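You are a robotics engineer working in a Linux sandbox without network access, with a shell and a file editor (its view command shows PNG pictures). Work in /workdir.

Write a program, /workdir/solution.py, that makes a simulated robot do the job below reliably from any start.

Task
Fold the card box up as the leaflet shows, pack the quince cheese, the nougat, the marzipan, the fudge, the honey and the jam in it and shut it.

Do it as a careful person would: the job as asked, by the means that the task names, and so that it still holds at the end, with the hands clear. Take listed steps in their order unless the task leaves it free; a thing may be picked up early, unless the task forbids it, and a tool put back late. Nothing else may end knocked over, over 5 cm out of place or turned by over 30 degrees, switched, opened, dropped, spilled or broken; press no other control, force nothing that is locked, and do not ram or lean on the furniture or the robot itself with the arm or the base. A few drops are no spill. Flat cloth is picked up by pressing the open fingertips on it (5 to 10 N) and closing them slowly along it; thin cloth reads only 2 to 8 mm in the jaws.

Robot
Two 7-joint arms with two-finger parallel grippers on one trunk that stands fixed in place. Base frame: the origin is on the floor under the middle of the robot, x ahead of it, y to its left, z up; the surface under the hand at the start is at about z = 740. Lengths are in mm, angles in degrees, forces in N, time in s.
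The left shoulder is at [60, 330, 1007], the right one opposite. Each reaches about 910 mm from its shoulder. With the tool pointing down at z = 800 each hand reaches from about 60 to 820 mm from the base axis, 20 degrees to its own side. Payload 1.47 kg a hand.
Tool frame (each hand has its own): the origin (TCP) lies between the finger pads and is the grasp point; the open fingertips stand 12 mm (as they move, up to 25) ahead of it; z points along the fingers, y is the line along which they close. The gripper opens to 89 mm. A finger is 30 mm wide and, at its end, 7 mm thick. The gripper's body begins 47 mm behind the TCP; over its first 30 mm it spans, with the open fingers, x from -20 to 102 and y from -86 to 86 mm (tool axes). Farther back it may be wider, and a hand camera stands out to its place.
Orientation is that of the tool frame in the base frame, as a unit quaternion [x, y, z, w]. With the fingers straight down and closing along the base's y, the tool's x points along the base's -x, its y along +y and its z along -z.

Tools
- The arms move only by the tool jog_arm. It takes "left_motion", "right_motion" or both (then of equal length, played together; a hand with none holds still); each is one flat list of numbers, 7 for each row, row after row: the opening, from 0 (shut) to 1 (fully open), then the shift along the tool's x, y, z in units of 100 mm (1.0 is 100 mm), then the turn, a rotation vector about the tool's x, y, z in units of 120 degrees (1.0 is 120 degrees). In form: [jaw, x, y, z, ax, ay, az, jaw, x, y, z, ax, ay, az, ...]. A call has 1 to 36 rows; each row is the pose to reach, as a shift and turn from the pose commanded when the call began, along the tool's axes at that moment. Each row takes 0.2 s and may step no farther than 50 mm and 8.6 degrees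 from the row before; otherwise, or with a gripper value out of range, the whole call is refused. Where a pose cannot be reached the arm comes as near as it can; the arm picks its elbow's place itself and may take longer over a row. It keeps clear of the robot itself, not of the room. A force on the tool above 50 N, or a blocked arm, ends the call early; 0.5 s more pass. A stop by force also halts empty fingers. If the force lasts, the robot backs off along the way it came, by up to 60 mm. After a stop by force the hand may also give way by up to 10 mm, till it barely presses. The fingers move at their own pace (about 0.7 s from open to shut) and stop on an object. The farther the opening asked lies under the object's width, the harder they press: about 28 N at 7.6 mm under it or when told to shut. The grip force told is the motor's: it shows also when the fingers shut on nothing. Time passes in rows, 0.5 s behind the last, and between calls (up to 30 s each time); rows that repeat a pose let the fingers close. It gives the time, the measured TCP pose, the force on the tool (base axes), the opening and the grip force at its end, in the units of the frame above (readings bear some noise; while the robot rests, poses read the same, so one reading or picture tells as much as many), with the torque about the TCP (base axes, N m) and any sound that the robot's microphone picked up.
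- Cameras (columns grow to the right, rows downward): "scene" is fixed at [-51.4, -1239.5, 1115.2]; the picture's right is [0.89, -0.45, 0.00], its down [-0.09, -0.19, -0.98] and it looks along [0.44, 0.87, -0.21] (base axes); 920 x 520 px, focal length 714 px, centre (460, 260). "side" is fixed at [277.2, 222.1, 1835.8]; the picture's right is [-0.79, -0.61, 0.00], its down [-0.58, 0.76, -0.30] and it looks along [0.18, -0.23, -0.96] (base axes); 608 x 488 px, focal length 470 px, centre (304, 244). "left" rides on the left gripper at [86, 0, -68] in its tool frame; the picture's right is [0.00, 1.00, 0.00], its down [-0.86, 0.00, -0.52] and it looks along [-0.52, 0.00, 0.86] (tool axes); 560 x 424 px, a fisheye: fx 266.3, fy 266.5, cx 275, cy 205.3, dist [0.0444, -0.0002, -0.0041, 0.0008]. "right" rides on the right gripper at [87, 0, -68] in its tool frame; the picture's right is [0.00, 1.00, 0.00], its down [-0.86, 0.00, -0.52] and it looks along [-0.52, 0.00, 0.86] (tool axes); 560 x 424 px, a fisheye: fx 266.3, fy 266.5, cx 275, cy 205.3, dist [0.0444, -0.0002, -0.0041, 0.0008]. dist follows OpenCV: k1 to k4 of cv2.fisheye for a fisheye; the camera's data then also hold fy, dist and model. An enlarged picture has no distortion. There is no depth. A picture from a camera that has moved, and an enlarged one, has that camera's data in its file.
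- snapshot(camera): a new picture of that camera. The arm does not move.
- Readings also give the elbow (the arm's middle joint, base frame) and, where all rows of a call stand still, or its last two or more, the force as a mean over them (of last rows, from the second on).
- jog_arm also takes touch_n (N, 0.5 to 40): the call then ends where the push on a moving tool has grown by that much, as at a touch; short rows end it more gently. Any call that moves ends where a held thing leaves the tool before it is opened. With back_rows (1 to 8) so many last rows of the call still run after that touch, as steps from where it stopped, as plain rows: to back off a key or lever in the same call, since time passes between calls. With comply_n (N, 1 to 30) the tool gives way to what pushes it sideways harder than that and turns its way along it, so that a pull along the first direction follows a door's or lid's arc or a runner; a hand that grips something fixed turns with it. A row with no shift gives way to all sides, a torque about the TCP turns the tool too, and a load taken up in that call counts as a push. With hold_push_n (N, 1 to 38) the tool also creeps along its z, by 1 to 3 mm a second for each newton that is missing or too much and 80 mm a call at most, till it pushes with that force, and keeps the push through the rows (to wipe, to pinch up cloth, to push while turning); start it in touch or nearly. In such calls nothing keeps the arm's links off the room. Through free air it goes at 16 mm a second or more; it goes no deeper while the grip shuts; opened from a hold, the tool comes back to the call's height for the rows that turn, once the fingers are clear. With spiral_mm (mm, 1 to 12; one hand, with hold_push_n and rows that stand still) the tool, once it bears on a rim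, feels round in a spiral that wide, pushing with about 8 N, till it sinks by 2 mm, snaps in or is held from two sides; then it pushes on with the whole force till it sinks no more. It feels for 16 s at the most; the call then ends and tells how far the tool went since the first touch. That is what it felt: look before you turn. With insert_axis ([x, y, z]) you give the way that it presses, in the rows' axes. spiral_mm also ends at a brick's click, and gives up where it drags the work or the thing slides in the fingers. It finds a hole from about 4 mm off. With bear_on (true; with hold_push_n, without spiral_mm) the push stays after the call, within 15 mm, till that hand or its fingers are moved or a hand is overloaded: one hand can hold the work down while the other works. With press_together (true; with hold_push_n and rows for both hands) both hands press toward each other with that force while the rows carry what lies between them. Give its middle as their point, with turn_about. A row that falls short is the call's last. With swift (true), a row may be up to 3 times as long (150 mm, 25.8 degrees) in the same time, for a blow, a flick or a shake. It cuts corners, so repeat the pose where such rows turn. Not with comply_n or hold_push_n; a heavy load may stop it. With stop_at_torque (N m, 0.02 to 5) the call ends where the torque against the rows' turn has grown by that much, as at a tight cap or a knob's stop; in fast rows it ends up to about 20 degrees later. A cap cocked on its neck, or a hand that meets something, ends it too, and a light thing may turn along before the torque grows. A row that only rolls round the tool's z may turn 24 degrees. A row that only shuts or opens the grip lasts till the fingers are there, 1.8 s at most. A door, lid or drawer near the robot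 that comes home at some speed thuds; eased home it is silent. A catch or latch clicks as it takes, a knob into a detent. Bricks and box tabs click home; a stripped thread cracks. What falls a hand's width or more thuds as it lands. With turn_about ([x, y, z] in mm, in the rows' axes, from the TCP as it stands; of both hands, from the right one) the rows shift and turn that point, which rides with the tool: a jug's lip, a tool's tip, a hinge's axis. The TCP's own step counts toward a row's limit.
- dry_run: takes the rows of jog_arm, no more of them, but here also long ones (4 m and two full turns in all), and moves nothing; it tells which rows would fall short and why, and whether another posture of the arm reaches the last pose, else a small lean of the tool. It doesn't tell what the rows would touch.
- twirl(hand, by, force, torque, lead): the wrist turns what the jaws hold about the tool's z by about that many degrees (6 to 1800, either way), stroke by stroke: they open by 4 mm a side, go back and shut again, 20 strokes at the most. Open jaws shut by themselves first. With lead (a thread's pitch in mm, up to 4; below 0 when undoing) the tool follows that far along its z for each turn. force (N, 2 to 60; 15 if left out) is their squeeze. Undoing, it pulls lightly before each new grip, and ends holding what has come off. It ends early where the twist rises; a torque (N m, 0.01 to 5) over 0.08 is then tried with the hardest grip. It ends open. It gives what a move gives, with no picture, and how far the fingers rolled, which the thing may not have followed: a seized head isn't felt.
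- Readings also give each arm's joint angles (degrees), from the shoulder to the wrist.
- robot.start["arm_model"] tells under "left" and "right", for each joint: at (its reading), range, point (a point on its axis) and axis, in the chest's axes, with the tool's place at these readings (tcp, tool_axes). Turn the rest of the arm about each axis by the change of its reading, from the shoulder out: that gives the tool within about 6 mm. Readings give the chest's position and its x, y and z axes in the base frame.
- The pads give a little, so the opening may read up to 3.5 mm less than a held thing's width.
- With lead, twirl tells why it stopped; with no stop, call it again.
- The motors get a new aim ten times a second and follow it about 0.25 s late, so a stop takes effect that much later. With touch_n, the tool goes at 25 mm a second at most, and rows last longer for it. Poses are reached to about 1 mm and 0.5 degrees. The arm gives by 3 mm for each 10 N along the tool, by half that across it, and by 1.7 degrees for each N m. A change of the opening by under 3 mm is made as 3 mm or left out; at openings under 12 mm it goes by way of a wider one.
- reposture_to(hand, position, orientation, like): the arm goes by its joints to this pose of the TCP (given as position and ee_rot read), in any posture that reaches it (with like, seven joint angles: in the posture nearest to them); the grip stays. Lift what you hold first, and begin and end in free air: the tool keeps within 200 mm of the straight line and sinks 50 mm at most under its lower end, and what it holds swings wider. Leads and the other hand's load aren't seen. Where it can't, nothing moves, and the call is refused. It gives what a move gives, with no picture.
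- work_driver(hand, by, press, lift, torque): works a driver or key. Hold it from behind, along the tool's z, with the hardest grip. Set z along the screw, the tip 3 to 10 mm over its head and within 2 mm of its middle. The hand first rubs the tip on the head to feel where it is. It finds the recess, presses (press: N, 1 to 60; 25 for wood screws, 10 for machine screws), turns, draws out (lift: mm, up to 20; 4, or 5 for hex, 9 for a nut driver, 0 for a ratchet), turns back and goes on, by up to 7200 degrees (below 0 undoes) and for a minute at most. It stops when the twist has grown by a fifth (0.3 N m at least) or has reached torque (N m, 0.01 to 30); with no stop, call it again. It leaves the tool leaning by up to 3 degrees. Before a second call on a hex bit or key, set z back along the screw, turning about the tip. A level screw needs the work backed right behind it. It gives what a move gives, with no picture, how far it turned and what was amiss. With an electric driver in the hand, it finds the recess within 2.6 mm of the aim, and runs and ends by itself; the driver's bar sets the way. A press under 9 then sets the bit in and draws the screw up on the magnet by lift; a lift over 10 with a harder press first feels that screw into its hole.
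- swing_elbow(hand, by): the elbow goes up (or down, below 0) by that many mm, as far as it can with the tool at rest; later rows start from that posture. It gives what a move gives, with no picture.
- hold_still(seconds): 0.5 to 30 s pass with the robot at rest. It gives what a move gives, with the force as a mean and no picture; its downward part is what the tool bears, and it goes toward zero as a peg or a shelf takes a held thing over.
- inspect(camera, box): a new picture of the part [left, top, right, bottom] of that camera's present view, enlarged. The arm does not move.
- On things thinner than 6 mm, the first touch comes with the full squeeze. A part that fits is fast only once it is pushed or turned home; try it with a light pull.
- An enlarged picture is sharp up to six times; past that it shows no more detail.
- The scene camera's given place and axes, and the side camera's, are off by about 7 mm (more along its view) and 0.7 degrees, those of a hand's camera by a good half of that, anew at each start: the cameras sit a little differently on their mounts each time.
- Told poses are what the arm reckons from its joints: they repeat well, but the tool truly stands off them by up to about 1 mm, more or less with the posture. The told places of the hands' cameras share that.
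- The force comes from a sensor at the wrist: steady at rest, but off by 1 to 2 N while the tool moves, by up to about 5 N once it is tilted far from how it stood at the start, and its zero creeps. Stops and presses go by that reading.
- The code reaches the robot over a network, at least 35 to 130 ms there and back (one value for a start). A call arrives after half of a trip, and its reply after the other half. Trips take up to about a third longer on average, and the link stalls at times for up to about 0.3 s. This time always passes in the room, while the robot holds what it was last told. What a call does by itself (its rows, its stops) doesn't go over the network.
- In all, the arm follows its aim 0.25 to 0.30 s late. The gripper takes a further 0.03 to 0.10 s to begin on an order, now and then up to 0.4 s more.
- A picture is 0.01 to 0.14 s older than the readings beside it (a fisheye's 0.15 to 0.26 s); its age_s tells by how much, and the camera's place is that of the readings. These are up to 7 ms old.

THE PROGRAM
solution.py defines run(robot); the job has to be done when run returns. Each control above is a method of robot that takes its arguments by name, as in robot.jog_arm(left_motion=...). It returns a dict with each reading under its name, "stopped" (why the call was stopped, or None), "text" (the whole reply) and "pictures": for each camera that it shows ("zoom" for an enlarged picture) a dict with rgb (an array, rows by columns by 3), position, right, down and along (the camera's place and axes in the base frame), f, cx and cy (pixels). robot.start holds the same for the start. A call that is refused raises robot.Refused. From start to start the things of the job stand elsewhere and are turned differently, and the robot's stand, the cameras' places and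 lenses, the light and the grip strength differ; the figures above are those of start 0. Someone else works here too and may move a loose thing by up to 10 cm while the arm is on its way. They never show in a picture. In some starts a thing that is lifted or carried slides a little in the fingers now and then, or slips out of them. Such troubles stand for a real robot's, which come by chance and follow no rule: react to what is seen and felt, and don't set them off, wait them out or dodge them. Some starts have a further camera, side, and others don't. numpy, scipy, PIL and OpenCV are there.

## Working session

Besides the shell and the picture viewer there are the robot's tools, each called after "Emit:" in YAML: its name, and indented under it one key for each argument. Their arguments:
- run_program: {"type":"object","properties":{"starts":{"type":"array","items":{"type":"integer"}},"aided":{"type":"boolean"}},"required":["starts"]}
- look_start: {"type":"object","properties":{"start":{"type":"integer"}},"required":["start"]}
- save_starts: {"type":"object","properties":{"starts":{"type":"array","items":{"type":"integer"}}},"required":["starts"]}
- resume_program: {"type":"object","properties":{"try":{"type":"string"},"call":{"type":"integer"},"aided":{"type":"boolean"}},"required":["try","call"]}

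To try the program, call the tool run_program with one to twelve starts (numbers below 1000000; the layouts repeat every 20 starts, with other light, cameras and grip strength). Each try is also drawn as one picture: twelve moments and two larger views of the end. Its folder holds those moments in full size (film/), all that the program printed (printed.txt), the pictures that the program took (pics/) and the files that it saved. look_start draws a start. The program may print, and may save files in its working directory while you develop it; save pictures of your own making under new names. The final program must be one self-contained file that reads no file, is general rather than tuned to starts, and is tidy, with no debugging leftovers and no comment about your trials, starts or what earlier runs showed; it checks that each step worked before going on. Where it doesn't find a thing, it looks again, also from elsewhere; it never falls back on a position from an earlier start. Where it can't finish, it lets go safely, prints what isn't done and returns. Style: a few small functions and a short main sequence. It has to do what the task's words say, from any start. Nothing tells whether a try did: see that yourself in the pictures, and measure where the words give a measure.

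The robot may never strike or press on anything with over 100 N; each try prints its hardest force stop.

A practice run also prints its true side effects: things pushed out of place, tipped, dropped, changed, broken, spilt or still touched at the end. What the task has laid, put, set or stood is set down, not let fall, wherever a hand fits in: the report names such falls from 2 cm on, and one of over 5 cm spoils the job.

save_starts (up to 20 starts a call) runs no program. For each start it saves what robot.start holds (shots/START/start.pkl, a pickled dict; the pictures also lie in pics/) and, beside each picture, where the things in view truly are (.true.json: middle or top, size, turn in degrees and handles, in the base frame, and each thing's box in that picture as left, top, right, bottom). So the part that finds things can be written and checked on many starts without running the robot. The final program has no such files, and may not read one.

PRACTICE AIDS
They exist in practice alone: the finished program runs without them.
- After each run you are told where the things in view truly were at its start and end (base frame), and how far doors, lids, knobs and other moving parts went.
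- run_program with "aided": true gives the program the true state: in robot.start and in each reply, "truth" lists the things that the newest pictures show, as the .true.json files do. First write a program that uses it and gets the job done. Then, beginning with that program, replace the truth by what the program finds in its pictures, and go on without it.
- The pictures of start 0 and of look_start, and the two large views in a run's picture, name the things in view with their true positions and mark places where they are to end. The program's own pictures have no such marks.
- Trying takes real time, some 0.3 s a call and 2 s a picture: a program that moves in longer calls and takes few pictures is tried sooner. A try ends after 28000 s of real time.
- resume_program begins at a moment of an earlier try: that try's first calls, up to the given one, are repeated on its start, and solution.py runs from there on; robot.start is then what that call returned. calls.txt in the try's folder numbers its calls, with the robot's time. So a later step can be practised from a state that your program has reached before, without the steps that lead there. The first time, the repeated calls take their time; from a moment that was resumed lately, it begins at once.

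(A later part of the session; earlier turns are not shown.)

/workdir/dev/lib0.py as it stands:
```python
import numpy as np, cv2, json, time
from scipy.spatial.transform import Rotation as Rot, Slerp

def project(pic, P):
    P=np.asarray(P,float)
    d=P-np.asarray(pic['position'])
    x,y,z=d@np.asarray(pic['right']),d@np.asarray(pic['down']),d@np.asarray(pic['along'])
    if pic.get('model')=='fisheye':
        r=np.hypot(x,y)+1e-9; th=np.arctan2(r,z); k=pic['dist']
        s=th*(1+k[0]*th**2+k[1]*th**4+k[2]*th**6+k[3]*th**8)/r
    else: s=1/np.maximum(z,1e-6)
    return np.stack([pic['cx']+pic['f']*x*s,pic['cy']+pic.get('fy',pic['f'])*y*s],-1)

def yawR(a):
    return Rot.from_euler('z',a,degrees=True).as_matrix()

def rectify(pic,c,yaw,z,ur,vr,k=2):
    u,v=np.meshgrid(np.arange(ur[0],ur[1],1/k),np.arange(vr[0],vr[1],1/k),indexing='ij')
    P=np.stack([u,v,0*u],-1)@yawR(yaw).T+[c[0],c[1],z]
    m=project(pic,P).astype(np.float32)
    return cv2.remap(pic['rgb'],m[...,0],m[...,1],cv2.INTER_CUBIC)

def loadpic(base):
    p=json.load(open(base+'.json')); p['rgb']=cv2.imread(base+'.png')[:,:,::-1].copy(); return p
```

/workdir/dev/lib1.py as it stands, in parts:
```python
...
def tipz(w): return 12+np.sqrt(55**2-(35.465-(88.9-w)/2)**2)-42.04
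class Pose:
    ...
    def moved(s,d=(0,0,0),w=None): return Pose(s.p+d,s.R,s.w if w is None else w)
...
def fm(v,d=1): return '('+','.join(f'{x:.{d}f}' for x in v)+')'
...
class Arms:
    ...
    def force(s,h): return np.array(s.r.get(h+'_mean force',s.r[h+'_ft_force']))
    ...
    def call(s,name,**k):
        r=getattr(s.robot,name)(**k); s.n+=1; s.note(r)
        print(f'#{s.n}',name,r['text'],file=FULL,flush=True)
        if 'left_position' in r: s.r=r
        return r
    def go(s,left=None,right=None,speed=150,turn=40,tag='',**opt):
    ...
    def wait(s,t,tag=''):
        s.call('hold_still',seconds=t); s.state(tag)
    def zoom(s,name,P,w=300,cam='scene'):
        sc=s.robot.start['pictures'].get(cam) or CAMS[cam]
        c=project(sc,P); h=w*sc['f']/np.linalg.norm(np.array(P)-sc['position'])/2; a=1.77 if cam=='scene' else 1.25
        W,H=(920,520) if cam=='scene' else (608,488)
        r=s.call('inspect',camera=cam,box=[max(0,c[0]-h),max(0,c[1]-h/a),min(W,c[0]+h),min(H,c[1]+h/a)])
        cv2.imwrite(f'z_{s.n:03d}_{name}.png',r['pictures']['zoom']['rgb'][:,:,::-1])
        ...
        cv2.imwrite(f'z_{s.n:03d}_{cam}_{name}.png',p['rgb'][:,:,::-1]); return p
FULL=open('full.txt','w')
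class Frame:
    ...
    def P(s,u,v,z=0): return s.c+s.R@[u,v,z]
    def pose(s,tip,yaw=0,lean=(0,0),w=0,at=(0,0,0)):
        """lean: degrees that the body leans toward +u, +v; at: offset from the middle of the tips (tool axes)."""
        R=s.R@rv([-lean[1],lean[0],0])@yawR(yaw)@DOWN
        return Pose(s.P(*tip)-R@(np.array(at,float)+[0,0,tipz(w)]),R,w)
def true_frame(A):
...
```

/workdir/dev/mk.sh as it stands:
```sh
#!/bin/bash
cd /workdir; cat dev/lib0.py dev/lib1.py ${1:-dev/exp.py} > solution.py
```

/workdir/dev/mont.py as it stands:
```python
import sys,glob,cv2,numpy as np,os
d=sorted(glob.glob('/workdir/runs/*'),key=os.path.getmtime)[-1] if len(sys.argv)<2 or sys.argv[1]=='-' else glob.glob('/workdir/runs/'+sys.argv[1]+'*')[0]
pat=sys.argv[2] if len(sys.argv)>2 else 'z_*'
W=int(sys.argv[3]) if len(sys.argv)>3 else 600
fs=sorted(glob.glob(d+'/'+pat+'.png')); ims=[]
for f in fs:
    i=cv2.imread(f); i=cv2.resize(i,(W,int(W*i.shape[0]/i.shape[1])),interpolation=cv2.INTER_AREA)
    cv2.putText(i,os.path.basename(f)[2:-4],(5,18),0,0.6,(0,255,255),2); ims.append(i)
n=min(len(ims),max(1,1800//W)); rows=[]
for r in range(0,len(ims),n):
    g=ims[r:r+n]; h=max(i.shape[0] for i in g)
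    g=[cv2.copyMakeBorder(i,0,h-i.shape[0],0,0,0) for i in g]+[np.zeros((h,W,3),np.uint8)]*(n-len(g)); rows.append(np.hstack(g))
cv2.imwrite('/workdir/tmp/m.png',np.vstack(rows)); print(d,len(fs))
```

Emit:
run_program:
  starts: [10]
  aided: true

```text
start 10: the program ran to its end; ended at 75 s after 38 calls; force stops 0; side effects: sweets box is still touched; picture: runs/012_start10/film.png
truly, at the start (base frame, mm): card box middle [588.0, 40.0, 741.0], turned -1.0 degrees; quince cheese middle [803.0, 413.0, 750.0], turned 116.0 degrees; card box inside top [588.0, 41.0, 743.0], turned -1.0 degrees; nougat middle [600.0, 450.0, 749.0], turned -59.0 degrees; marzipan middle [413.0, 550.0, 749.0], turned 13.0 degrees; fudge middle [434.0, -211.0, 750.0], turned -40.0 degrees; honey middle [472.0, -385.0, 751.0], turned -117.0 degrees; jam middle [553.0, -275.0, 751.0], turned 88.0 degrees; card box left front ear middle [453.0, -75.0, 741.0], turned to -0.0 degrees (shut 90.0, open 0.0); card box left lid wing middle [472.0, 275.0, 741.0], turned to 0.0 degrees (shut 90.0, open 0.0); card box wall top middle [585.0, -107.0, 741.0], turned to -0.0 degrees (shut 90.0, open 0.0); card box inner wall middle [584.0, -135.0, 741.0], turned to -0.0 degrees (shut 90.0, open 0.0); card box front wall middle [585.0, -78.0, 741.0], turned to -0.0 degrees (shut 90.0, open 0.0); card box left side middle [456.0, 43.0, 741.0], turned to 0.0 degrees (shut 90.0, open 0.0); card box lid flap middle [597.0, 376.0, 741.0], turned to 0.0 degrees (shut 90.0, open 0.0); card box lid middle [594.0, 269.0, 741.0], turned to 0.0 degrees (shut 90.0, open 0.0)
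truly, at the end (base frame, mm): card box middle [609.0, 36.0, 741.0], turned 2.0 degrees; quince cheese middle [803.0, 413.0, 750.0], turned 116.0 degrees; card box inside top [609.0, 38.0, 743.0], turned 2.0 degrees; nougat middle [600.0, 450.0, 749.0], turned -59.0 degrees; marzipan middle [413.0, 550.0, 749.0], turned 13.0 degrees; fudge middle [434.0, -211.0, 750.0], turned -40.0 degrees; honey middle [472.0, -385.0, 751.0], turned -117.0 degrees; jam middle [553.0, -275.0, 751.0], turned 88.0 degrees; card box left side middle [480.0, 32.0, 753.0], turned to 25.8 degrees (shut 90.0, open 0.0); card box right side middle [741.0, 41.0, 742.0], turned to 0.1 degrees (shut 90.0, open 0.0); card box right back ear middle [737.0, 157.0, 742.0], turned to 1.3 degrees (shut 90.0, open 0.0); card box back wall middle [605.0, 154.0, 741.0], turned to 0.0 degrees (shut 90.0, open 0.0); card box left front ear middle [484.0, -86.0, 753.0], turned to 0.0 degrees (shut 90.0, open 0.0); card box front wall middle [613.0, -81.0, 742.0], turned to 0.0 degrees (shut 90.0, open 0.0); card box left back ear middle [476.0, 149.0, 753.0], turned to 0.0 degrees (shut 90.0, open 0.0); card box wall top middle [614.0, -110.0, 742.0], turned to -0.0 degrees (shut 90.0, open 0.0)
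truly, parts that move: card box left front ear turns from 90 (shut) to 0 (open) degrees: -0 at the start, -0 to -0 on the way, 0 at the end; card box left lid wing turns from 90 (shut) to 0 (open) degrees: 0 at the start, 0 to 0 on the way, 0 at the end; card box wall top turns from 90 (shut) to 0 (open) degrees: -0 at the start, -0 to -0 on the way, -0 at the end; card box inner wall turns from 90 (shut) to 0 (open) degrees: -0 at the start, -0 to -0 on the way, -0 at the end; card box front wall turns from 90 (shut) to 0 (open) degrees: -0 at the start, -0 to -0 on the way, 0 at the end; card box left side turns from 90 (shut) to 0 (open) degrees: 0 at the start, 0 to 58.1 on the way, 25.8 at the end; card box lid flap turns from 90 (shut) to 0 (open) degrees: 0 at the start, 0 to 0 on the way, 0 at the end; card box lid turns from 90 (shut) to 0 (open) degrees: 0 at the start, 0 to 0 on the way, -0 at the end
```

```bash
cd /workdir; cat $(dev/last)/res.txt; python3 dev/mont.py - 'z_*' 600
```

```text
N17 [0] -0 pos(8.5,0.4,-0.5) off(18.5,-1.3,1.2) F(-13.9,-1.5,3.5) L(2.7,0.9,24.3) [598.0, 38.0, 741.0] 
N17 [0] -0 pos(9.9,0.2,-0.7) off(21.6,-2.1,1.8) F(-16.3,-1.6,3.1) L(4.6,0.1,23.2) [599.0, 38.0, 741.0] 
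N17 [4] 1 pos(11.5,-1.7,-3.2) off(22.0,-2.9,1.8) F(-14.1,-1.2,0.0) L(5.5,0.2,23.1) [601.0, 37.0, 741.0] 
N17 [8] 5 pos(11.9,-2.1,-3.6) off(23.8,-3.5,1.5) F(-16.1,-2.1,-0.1) L(6.3,-0.2,22.6) [601.0, 37.0, 741.0] 
N17 [12] 8 pos(12.9,-3.5,-4.4) off(24.6,-4.5,1.4) F(-15.9,-1.4,-0.2) L(7.4,-0.2,22.3) [603.0, 36.0, 741.0] 
N17 [17] 13 pos(12.9,-3.8,-4.3) off(25.5,-5.2,1.1) F(-17.1,-1.8,-0.3) L(8.0,-0.4,22.1) [603.0, 36.0, 741.0] 
N17 [23] 19 pos(14.3,-5.2,-4.3) off(25.9,-6.1,0.9) F(-15.5,-2.0,0.2) L(8.6,-0.2,21.7) [605.0, 36.0, 741.0] 
N17 [30] 28 pos(15.1,-4.7,-2.3) off(26.9,-7.1,0.3) F(-17.2,-3.1,3.9) L(9.2,-0.3,21.6) [605.0, 36.0, 741.0] 
N17 [38] 41 pos(17.5,-4.9,1.0) off(26.8,-8.7,0.4) F(-13.8,-0.3,5.4) L(9.1,-0.3,21.6) [605.0, 36.0, 741.0] 
N17 [46] 53 pos(20.4,-4.7,3.0) off(27.6,-8.8,-0.4) F(-12.2,-0.2,9.0) L(9.0,-0.2,21.7) [605.0, 36.0, 741.0] 
released 53.0 -> 23.0
-150 6 23.0 (0.0,0.2,0.2) -> 23.0 (0.0,0.1,0.2)
-135 18 43.3 (-7.1,-0.3,2.2) -> 23.8 (-0.1,0.0,0.1)
-118 26 58.1 (-6.6,0.2,2.2) -> 26.0 (0.0,-0.1,-0.1)
-108 26 25.8 (-0.2,-0.1,0.2) -> 25.8 (0.0,0.1,-0.1)
-100 26 25.8 (-0.1,0.3,0.2) -> 25.8 (0.1,0.0,0.1)
-90 26 25.8 (-0.2,-0.1,-0.1) -> 25.8 (-0.1,-0.1,0.6)
-80 26 25.8 (-0.1,0.0,-0.1) -> 25.8 (0.0,-0.1,0.0)
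25.8
25.8
/workdir/runs/012_start10 2
```

View /workdir/tmp/m.png

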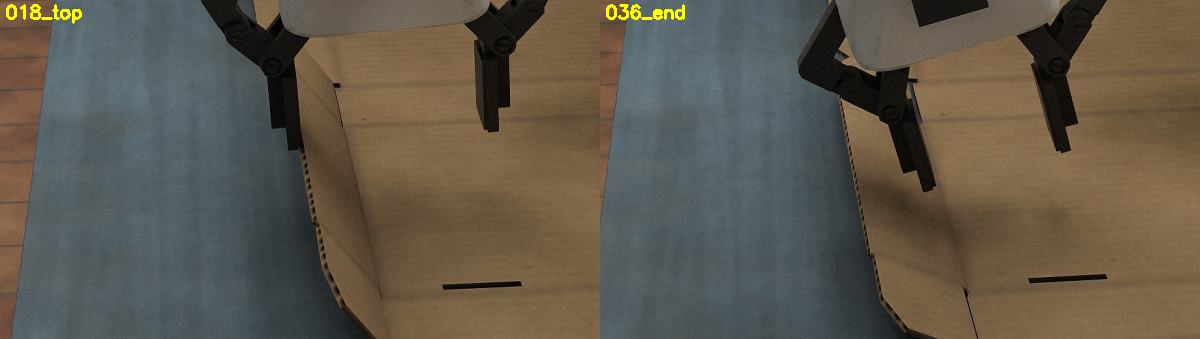

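```bash
cd /workdir; cat > dev/exp.py <<'EOF'
def ang(A): return A.truth['card box left side']['now']
def res(*a): print(*a,file=open('res.txt','a'))
def run(robot):
    A=Arms(robot); A.cmd['right'].w=0; B=true_frame(A)
    Rp=lambda u,z,le=0: B.pose((u,-65,z),0,(le,0),w=0,at=(-15,0,0))
    A.go(right=A.cmd['right'].moved((0,0,40)))
    A.go(right=Rp(-175,70)); A.go(right=Rp(-175,10))
    A.go(right=Rp(-135,22),speed=50)
    for u,z,hold in ((-118,28,0),(-108,30,0),(-108,30,10),(-108,30,0),(-98,30,0),(-88,28,0),(-78,24,0),(-70,16,0),(-62,8,0),(-62,8,5)):
        A.go(right=Rp(u,z),speed=40); a=ang(A); F=A.force('right')
        if hold: A.wait(hold)
        F2=A.force('right')
        A.go(right=Rp(u-38,32),speed=60); res(u,z,hold,a,fm(F),fm(F2),'->',ang(A),fm(A.force('right')),A.r['stopped'] or '')
    A.go(right=Rp(-150,32),speed=60)
    A.zoom('end',B.P(-120,0,20),300)
    res(ang(A)); A.wait(5); res(ang(A)); A.wait(20); res(ang(A))
EOF
dev/mk.sh
```

```text
(no output)
```

Emit:
resume_program:
  try: "012_start10"
  call: 37
  aided: true

```text
start 10: the program crashed; ended at 112 s after 27 calls; force stops 0; side effects: sweets box is still touched; picture: runs/013_start10/film.png
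truly, at the start (base frame, mm): card box middle [588.0, 40.0, 741.0], turned -1.0 degrees; quince cheese middle [803.0, 413.0, 750.0], turned 116.0 degrees; card box inside top [588.0, 41.0, 743.0], turned -1.0 degrees; nougat middle [600.0, 450.0, 749.0], turned -59.0 degrees; marzipan middle [413.0, 550.0, 749.0], turned 13.0 degrees; fudge middle [434.0, -211.0, 750.0], turned -40.0 degrees; honey middle [472.0, -385.0, 751.0], turned -117.0 degrees; jam middle [553.0, -275.0, 751.0], turned 88.0 degrees; card box left front ear middle [453.0, -75.0, 741.0], turned to -0.0 degrees (shut 90.0, open 0.0); card box left lid wing middle [472.0, 275.0, 741.0], turned to 0.0 degrees (shut 90.0, open 0.0); card box wall top middle [585.0, -107.0, 741.0], turned to -0.0 degrees (shut 90.0, open 0.0); card box inner wall middle [584.0, -135.0, 741.0], turned to -0.0 degrees (shut 90.0, open 0.0); card box front wall middle [585.0, -78.0, 741.0], turned to -0.0 degrees (shut 90.0, open 0.0); card box left side middle [456.0, 43.0, 741.0], turned to 0.0 degrees (shut 90.0, open 0.0); card box lid flap middle [597.0, 376.0, 741.0], turned to 0.0 degrees (shut 90.0, open 0.0); card box lid middle [594.0, 269.0, 741.0], turned to 0.0 degrees (shut 90.0, open 0.0)
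truly, at the end (base frame, mm): card box middle [611.0, 35.0, 741.0], turned 3.0 degrees; quince cheese middle [803.0, 413.0, 750.0], turned 116.0 degrees; card box inside top [611.0, 37.0, 743.0], turned 3.0 degrees; nougat middle [600.0, 450.0, 749.0], turned -59.0 degrees; marzipan middle [413.0, 550.0, 749.0], turned 13.0 degrees; fudge middle [434.0, -211.0, 750.0], turned -40.0 degrees; honey middle [472.0, -385.0, 751.0], turned -117.0 degrees; jam middle [553.0, -275.0, 751.0], turned 88.0 degrees; card box left front ear middle [489.0, -89.0, 755.0], turned to 0.0 degrees (shut 90.0, open 0.0); card box right side middle [743.0, 42.0, 742.0], turned to 0.1 degrees (shut 90.0, open 0.0); card box left side middle [483.0, 28.0, 755.0], turned to 31.4 degrees (shut 90.0, open 0.0); card box right back ear middle [736.0, 159.0, 742.0], turned to 1.2 degrees (shut 90.0, open 0.0); card box back wall middle [605.0, 152.0, 741.0], turned to 0.0 degrees (shut 90.0, open 0.0); card box right front ear middle [749.0, -75.0, 742.0], turned to 0.0 degrees (shut 90.0, open 0.0); card box front wall middle [617.0, -82.0, 742.0], turned to 0.0 degrees (shut 90.0, open 0.0); card box left back ear middle [477.0, 145.0, 755.0], turned to 0.0 degrees (shut 90.0, open 0.0)
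truly, parts that move: card box left front ear turns from 90 (shut) to 0 (open) degrees: -0 at the start, -0 to -0 on the way, 0 at the end; card box left lid wing turns from 90 (shut) to 0 (open) degrees: 0 at the start, 0 to 0 on the way, 0 at the end; card box wall top turns from 90 (shut) to 0 (open) degrees: -0 at the start, -0 to -0 on the way, -0 at the end; card box inner wall turns from 90 (shut) to 0 (open) degrees: -0 at the start, -0 to -0 on the way, -0 at the end; card box front wall turns from 90 (shut) to 0 (open) degrees: -0 at the start, -0 to -0 on the way, 0 at the end; card box left side turns from 90 (shut) to 0 (open) degrees: 0 at the start, 0 to 71.6 on the way, 31.4 at the end; card box lid flap turns from 90 (shut) to 0 (open) degrees: 0 at the start, 0 to 0 on the way, 0 at the end; card box lid turns from 90 (shut) to 0 (open) degrees: 0 at the start, 0 to 0 on the way, -0 at the end
Traceback (most recent call last):
  File "solution.py", line 132, in run
    A.zoom('end',B.P(-120,0,20),300)
    ~~~~~~^^^^^^^^^^^^^^^^^^^^^^^^^^
  File "solution.py", line 94, in zoom
    sc=s.robot.start['pictures'].get(cam) or CAMS[cam]
                                             ^^^^
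NameError: name 'CAMS' is not defined
```

```bash
cd /workdir; cat $(dev/last)/res.txt; python3 dev/mont.py - 'z_*' 600
```

```text
-118 28 0 71.6 (-5.3,0.4,2.3) (-5.3,0.4,2.3) -> 33.4 (-0.2,-0.2,0.0) 
-108 30 0 32.4 (-0.3,0.1,-0.2) (-0.3,0.1,-0.2) -> 32.4 (-0.1,-0.1,-0.1) 
-108 30 10 31.7 (-0.4,-0.1,-0.1) (-0.3,0.0,-0.1) -> 31.7 (-0.1,-0.1,0.1) 
-108 30 0 31.7 (-0.1,0.1,0.0) (-0.1,0.1,0.0) -> 31.7 (-0.2,-0.1,-0.2) 
-98 30 0 31.7 (-0.2,0.2,0.0) (-0.2,0.2,0.0) -> 31.7 (0.1,-0.1,-0.1) 
-88 28 0 31.4 (-0.4,-0.2,-0.1) (-0.4,-0.2,-0.1) -> 31.4 (0.0,-0.3,0.0) 
-78 24 0 31.4 (-0.2,-0.3,0.0) (-0.2,-0.3,0.0) -> 31.4 (0.0,-0.1,-0.4) 
-70 16 0 31.4 (-0.1,0.0,-0.2) (-0.1,0.0,-0.2) -> 31.4 (0.1,0.2,-0.3) 
-62 8 0 31.4 (-0.2,-0.3,-0.1) (-0.2,-0.3,-0.1) -> 31.4 (-0.2,0.1,-0.1) 
-62 8 5 31.4 (-0.2,0.0,0.0) (-0.2,0.1,-0.1) -> 31.4 (0.0,0.1,-0.2) Traceback (most recent call last):
  File "/workdir/dev/mont.py", line 10, in <module>
    for r in range(0,len(ims),n):
             ~~~~~^^^^^^^^^^^^^^
ValueError: range() arg 3 must not be zero
```

View /workdir/tmp/m.png

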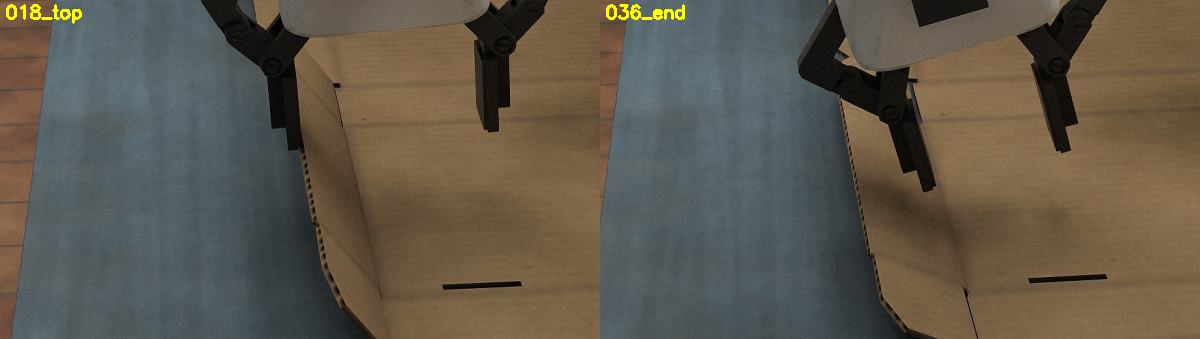

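```bash
cd /workdir; python3 - <<'EOF'
s=open('dev/lib1.py').read()
s=s.replace("sc=s.robot.start['pictures'].get(cam) or CAMS[cam]","sc=s.robot.start.get('pictures',{}).get(cam) or CAMS.get(cam) or CAMS.setdefault(cam,s.call('snapshot',camera=cam)['pictures'][cam])")
s=s.replace("FULL=open","CAMS={}\ndef res(*a): print(*a,file=open('res.txt','a'))\nFULL=open")
open('dev/lib1.py','w').write(s)
EOF
cat > dev/exp.py <<'EOF'
def ang(A): return A.truth['card box left side']['now']
def run(robot):
    A=Arms(robot); A.cmd['right'].w=0; B=true_frame(A)
    def Rp(th,r=38,le=0):
        t=np.radians(th); return B.pose((-106.5-r*np.cos(t)-1.5*np.sin(t),-65,max(3,r*np.sin(t)-3)),0,(le,0),w=0,at=(-15 if th<100 else -12,0,0))
    A.go(right=A.cmd['right'].moved((0,0,40)))
    A.go(right=Rp(20,70).moved((0,0,50))); A.go(right=Rp(10,70))
    last=20
    for th,hold in ((85,0),(85,10),(85,0),(100,0),(120,0),(140,0),(155,0),(170,0),(180,0),(180,10)):
        A.go(right=[Rp(t,36) for t in np.linspace(last,th,5)],speed=60); a=ang(A); F=A.force('right')
        if hold: A.wait(hold)
        F2=A.force('right'); last=th*.45-12
        if th>160: A.zoom('top',B.P(-80,0,20),300)
        A.go(right=[Rp(t,40) for t in np.linspace(th,last,5)],speed=80); res(th,hold,a,fm(F),fm(F2),'->',ang(A),fm(A.force('right')),A.r['stopped'] or '')
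    res(ang(A)); A.wait(5); res(ang(A)); A.wait(20); res(ang(A))
EOF
dev/mk.sh
```

```text
(no output)
```

Emit:
resume_program:
  try: "012_start10"
  call: 37
  aided: true

```text
start 10: the program ran to its end; ended at 148 s after 31 calls; force stops 0; side effects: sweets box is still touched; picture: runs/014_start10/film.png
truly, at the start (base frame, mm): card box middle [588.0, 40.0, 741.0], turned -1.0 degrees; quince cheese middle [803.0, 413.0, 750.0], turned 116.0 degrees; card box inside top [588.0, 41.0, 743.0], turned -1.0 degrees; nougat middle [600.0, 450.0, 749.0], turned -59.0 degrees; marzipan middle [413.0, 550.0, 749.0], turned 13.0 degrees; fudge middle [434.0, -211.0, 750.0], turned -40.0 degrees; honey middle [472.0, -385.0, 751.0], turned -117.0 degrees; jam middle [553.0, -275.0, 751.0], turned 88.0 degrees; card box left front ear middle [453.0, -75.0, 741.0], turned to -0.0 degrees (shut 90.0, open 0.0); card box left lid wing middle [472.0, 275.0, 741.0], turned to 0.0 degrees (shut 90.0, open 0.0); card box wall top middle [585.0, -107.0, 741.0], turned to -0.0 degrees (shut 90.0, open 0.0); card box inner wall middle [584.0, -135.0, 741.0], turned to -0.0 degrees (shut 90.0, open 0.0); card box front wall middle [585.0, -78.0, 741.0], turned to -0.0 degrees (shut 90.0, open 0.0); card box left side middle [456.0, 43.0, 741.0], turned to 0.0 degrees (shut 90.0, open 0.0); card box lid flap middle [597.0, 376.0, 741.0], turned to 0.0 degrees (shut 90.0, open 0.0); card box lid middle [594.0, 269.0, 741.0], turned to 0.0 degrees (shut 90.0, open 0.0)
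truly, at the end (base frame, mm): card box middle [613.0, 34.0, 741.0], turned 4.0 degrees; quince cheese middle [803.0, 413.0, 750.0], turned 116.0 degrees; card box inside top [613.0, 36.0, 743.0], turned 4.0 degrees; nougat middle [600.0, 450.0, 749.0], turned -59.0 degrees; marzipan middle [413.0, 550.0, 749.0], turned 13.0 degrees; fudge middle [434.0, -211.0, 750.0], turned -40.0 degrees; honey middle [472.0, -385.0, 751.0], turned -117.0 degrees; jam middle [553.0, -275.0, 751.0], turned 88.0 degrees; card box left front ear middle [497.0, -83.0, 769.0], turned to -44.9 degrees (shut 90.0, open 0.0); card box left side middle [509.0, 27.0, 767.0], turned to 96.2 degrees (shut 90.0, open 0.0); card box right side middle [745.0, 44.0, 742.0], turned to 0.1 degrees (shut 90.0, open 0.0); card box right back ear middle [736.0, 160.0, 742.0], turned to 1.2 degrees (shut 90.0, open 0.0); card box back wall middle [604.0, 151.0, 742.0], turned to 0.1 degrees (shut 90.0, open 0.0); card box front wall middle [621.0, -83.0, 742.0], turned to 0.1 degrees (shut 90.0, open 0.0); card box left back ear middle [481.0, 133.0, 769.0], turned to -45.1 degrees (shut 90.0, open 0.0); card box wall top middle [623.0, -112.0, 742.0], turned to -0.0 degrees (shut 90.0, open 0.0)
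truly, parts that move: card box left front ear turns from 90 (shut) to 0 (open) degrees: -0 at the start, -78.7 to -0 on the way, -44.9 at the end; card box left lid wing turns from 90 (shut) to 0 (open) degrees: 0 at the start, 0 to 0 on the way, 0 at the end; card box wall top turns from 90 (shut) to 0 (open) degrees: -0 at the start, -0 to -0 on the way, -0 at the end; card box inner wall turns from 90 (shut) to 0 (open) degrees: -0 at the start, -0 to -0 on the way, -0 at the end; card box front wall turns from 90 (shut) to 0 (open) degrees: -0 at the start, -0 to 0.1 on the way, 0.1 at the end; card box left side turns from 90 (shut) to 0 (open) degrees: 0 at the start, 0 to 161.1 on the way, 96.2 at the end; card box lid flap turns from 90 (shut) to 0 (open) degrees: 0 at the start, 0 to 0 on the way, 0 at the end; card box lid turns from 90 (shut) to 0 (open) degrees: 0 at the start, 0 to 0 on the way, 0 at the end
```

```bash
cd /workdir; cat $(dev/last)/res.txt; python3 dev/mont.py - 'z_*' 600
```

```text
85 0 79.8 (-4.3,0.7,1.6) (-4.3,0.7,1.6) -> 40.2 (0.0,0.1,0.0) 
85 10 81.0 (-3.9,-0.5,0.5) (-3.5,-0.9,0.4) -> 46.7 (-0.3,-0.1,-0.4) 
85 0 81.3 (-3.3,-0.7,-1.1) (-3.3,-0.7,-1.1) -> 46.7 (-0.1,-0.2,-0.1) 
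100 0 97.9 (-5.1,-0.8,2.2) (-5.1,-0.8,2.2) -> 50.1 (-0.1,0.0,-0.2) 
120 0 121.4 (-5.4,-0.4,1.6) (-5.4,-0.4,1.6) -> 60.4 (-0.3,-0.1,-0.2) 
140 0 138.5 (-11.7,-2.4,7.3) (-11.7,-2.4,7.3) -> 70.3 (0.0,-0.1,-0.2) 
155 0 145.0 (-21.3,-7.2,20.6) (-21.3,-7.2,20.6) -> 76.8 (-0.2,-0.1,-0.2) 
170 0 151.8 (-24.7,-10.0,29.1) (-24.7,-10.0,29.1) -> 84.1 (-0.2,-0.2,0.1) 
180 0 161.0 (-21.7,-7.4,23.0) (-21.7,-7.4,23.0) -> 88.5 (-0.2,-0.3,-0.2) 
180 10 161.0 (-22.2,-9.1,23.0) (-21.1,-8.6,22.5) -> 96.2 (-0.2,-0.4,-0.3) 
96.2
96.2
96.2
/workdir/runs/014_start10 3
```

View /workdir/tmp/m.png

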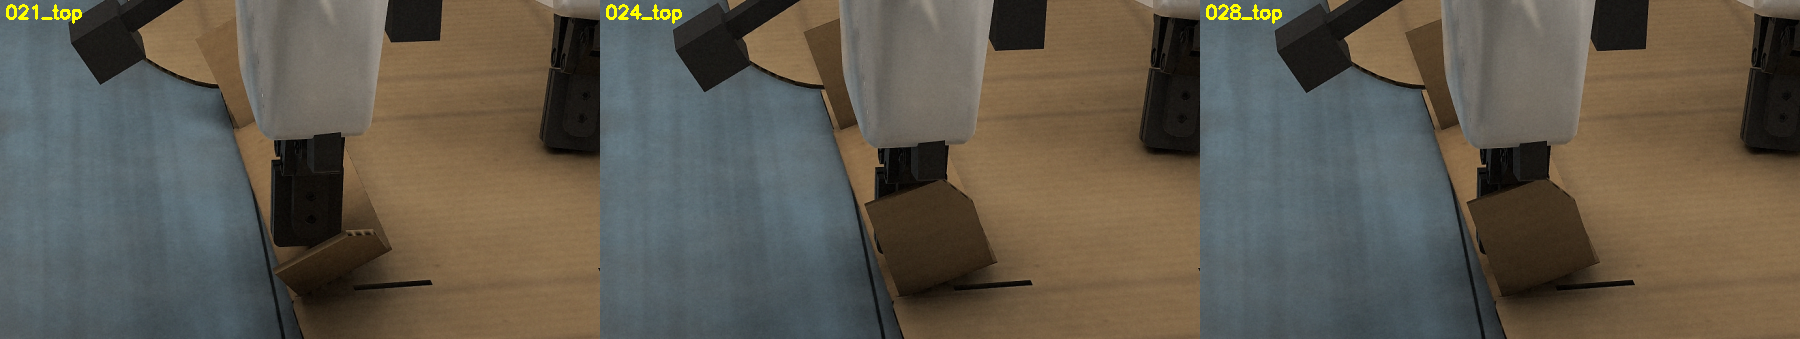

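```bash
cd /workdir
cat > dev/exp.py <<'EOF'
def ang(A): return A.truth['card box left side']['now']
def run(robot):
    A=Arms(robot); A.cmd['right'].w=0; B=true_frame(A)
    def Rp(th,r=38,le=0):
        t=np.radians(th); return B.pose((-106.5-r*np.cos(t)-1.5*np.sin(t),-65,max(3,r*np.sin(t)-3)),0,(le,0),w=0,at=(-15 if th<100 else -12,0,0))
    A.go(right=A.cmd['right'].moved((0,0,40)))
    A.go(right=Rp(20,70).moved((0,0,50))); A.go(right=Rp(10,70))
    last=20
    for th,hold in ((120,0),(120,3),(120,7),(120,20),(120,30),(120,30),(130,0),(130,10)):
        A.go(right=[Rp(t,36) for t in np.linspace(last,th,5)],speed=100); a=ang(A); F=A.force('right')
        if hold: A.wait(hold)
        F2=A.force('right'); last=th*.45-12
        A.go(right=[Rp(t,40) for t in np.linspace(th,last,5)],speed=100); res(th,hold,a,fm(F),fm(F2),'->',ang(A),fm(A.force('right')),A.r['stopped'] or '')
    # push it back outward a little, as a check of the reverse behaviour
    res(ang(A)); A.wait(30); res(ang(A))
EOF
dev/mk.sh
```

```text
(no output)
```

Emit:
resume_program:
  try: "012_start10"
  call: 37
  aided: true

```text
start 10: the program ran to its end; ended at 220 s after 26 calls; force stops 0; side effects: sweets box is still touched; picture: runs/015_start10/film.png
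truly, at the start (base frame, mm): card box middle [588.0, 40.0, 741.0], turned -1.0 degrees; quince cheese middle [803.0, 413.0, 750.0], turned 116.0 degrees; card box inside top [588.0, 41.0, 743.0], turned -1.0 degrees; nougat middle [600.0, 450.0, 749.0], turned -59.0 degrees; marzipan middle [413.0, 550.0, 749.0], turned 13.0 degrees; fudge middle [434.0, -211.0, 750.0], turned -40.0 degrees; honey middle [472.0, -385.0, 751.0], turned -117.0 degrees; jam middle [553.0, -275.0, 751.0], turned 88.0 degrees; card box left front ear middle [453.0, -75.0, 741.0], turned to -0.0 degrees (shut 90.0, open 0.0); card box left lid wing middle [472.0, 275.0, 741.0], turned to 0.0 degrees (shut 90.0, open 0.0); card box wall top middle [585.0, -107.0, 741.0], turned to -0.0 degrees (shut 90.0, open 0.0); card box inner wall middle [584.0, -135.0, 741.0], turned to -0.0 degrees (shut 90.0, open 0.0); card box front wall middle [585.0, -78.0, 741.0], turned to -0.0 degrees (shut 90.0, open 0.0); card box left side middle [456.0, 43.0, 741.0], turned to 0.0 degrees (shut 90.0, open 0.0); card box lid flap middle [597.0, 376.0, 741.0], turned to 0.0 degrees (shut 90.0, open 0.0); card box lid middle [594.0, 269.0, 741.0], turned to 0.0 degrees (shut 90.0, open 0.0)
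truly, at the end (base frame, mm): card box middle [611.0, 32.0, 741.0], turned 4.0 degrees; quince cheese middle [803.0, 413.0, 750.0], turned 116.0 degrees; card box inside top [611.0, 34.0, 743.0], turned 4.0 degrees; nougat middle [600.0, 450.0, 749.0], turned -59.0 degrees; marzipan middle [413.0, 550.0, 749.0], turned 13.0 degrees; fudge middle [434.0, -211.0, 750.0], turned -40.0 degrees; honey middle [472.0, -385.0, 751.0], turned -117.0 degrees; jam middle [553.0, -275.0, 751.0], turned 88.0 degrees; card box left side middle [500.0, 24.0, 767.0], turned to 78.9 degrees (shut 90.0, open 0.0); card box left front ear middle [508.0, -93.0, 767.0], turned to 0.0 degrees (shut 90.0, open 0.0); card box right side middle [743.0, 42.0, 742.0], turned to 0.1 degrees (shut 90.0, open 0.0); card box right back ear middle [734.0, 158.0, 742.0], turned to 1.2 degrees (shut 90.0, open 0.0); card box back wall middle [603.0, 149.0, 741.0], turned to 0.0 degrees (shut 90.0, open 0.0); card box front wall middle [619.0, -85.0, 742.0], turned to 0.0 degrees (shut 90.0, open 0.0); card box right front ear middle [751.0, -75.0, 742.0], turned to 0.0 degrees (shut 90.0, open 0.0); card box left back ear middle [492.0, 141.0, 767.0], turned to 0.0 degrees (shut 90.0, open 0.0)
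truly, parts that move: card box left front ear turns from 90 (shut) to 0 (open) degrees: -0 at the start, -0 to -0 on the way, 0 at the end; card box left lid wing turns from 90 (shut) to 0 (open) degrees: 0 at the start, 0 to 0 on the way, 0 at the end; card box wall top turns from 90 (shut) to 0 (open) degrees: -0 at the start, -0 to -0 on the way, -0 at the end; card box inner wall turns from 90 (shut) to 0 (open) degrees: -0 at the start, -0 to -0 on the way, -0 at the end; card box front wall turns from 90 (shut) to 0 (open) degrees: -0 at the start, -0 to -0 on the way, 0 at the end; card box left side turns from 90 (shut) to 0 (open) degrees: 0 at the start, 0 to 133.4 on the way, 78.9 at the end; card box lid flap turns from 90 (shut) to 0 (open) degrees: 0 at the start, 0 to 0 on the way, 0 at the end; card box lid turns from 90 (shut) to 0 (open) degrees: 0 at the start, 0 to 0 on the way, 0 at the end
```

```bash
cd /workdir; cat $(dev/last)/res.txt
```

```text
120 0 119.5 (-5.4,-0.2,1.9) (-5.4,-0.2,1.9) -> 59.2 (-0.1,0.1,0.1) 
120 3 120.5 (-4.7,0.4,2.0) (-4.5,0.3,2.1) -> 68.7 (-0.1,0.0,0.1) 
120 7 121.2 (-4.4,0.2,2.0) (-4.2,0.6,2.0) -> 71.9 (-0.2,-0.1,-0.2) 
120 20 122.0 (-4.0,0.0,1.9) (-4.0,-0.5,2.0) -> 72.4 (0.0,-0.3,0.1) 
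120 30 120.9 (-4.2,0.7,1.5) (-4.2,0.2,1.8) -> 72.4 (-0.1,-0.3,0.1) 
120 30 121.0 (-3.8,-0.2,2.2) (-3.8,-0.3,2.2) -> 72.4 (-0.3,-0.1,0.0) 
130 0 133.4 (-4.2,0.9,2.6) (-4.2,0.9,2.6) -> 74.4 (-0.1,0.0,0.2) 
130 10 132.7 (-4.1,0.2,2.4) (-4.0,0.2,2.2) -> 79.0 (0.0,-0.4,-0.1) 
79.0
78.9
```

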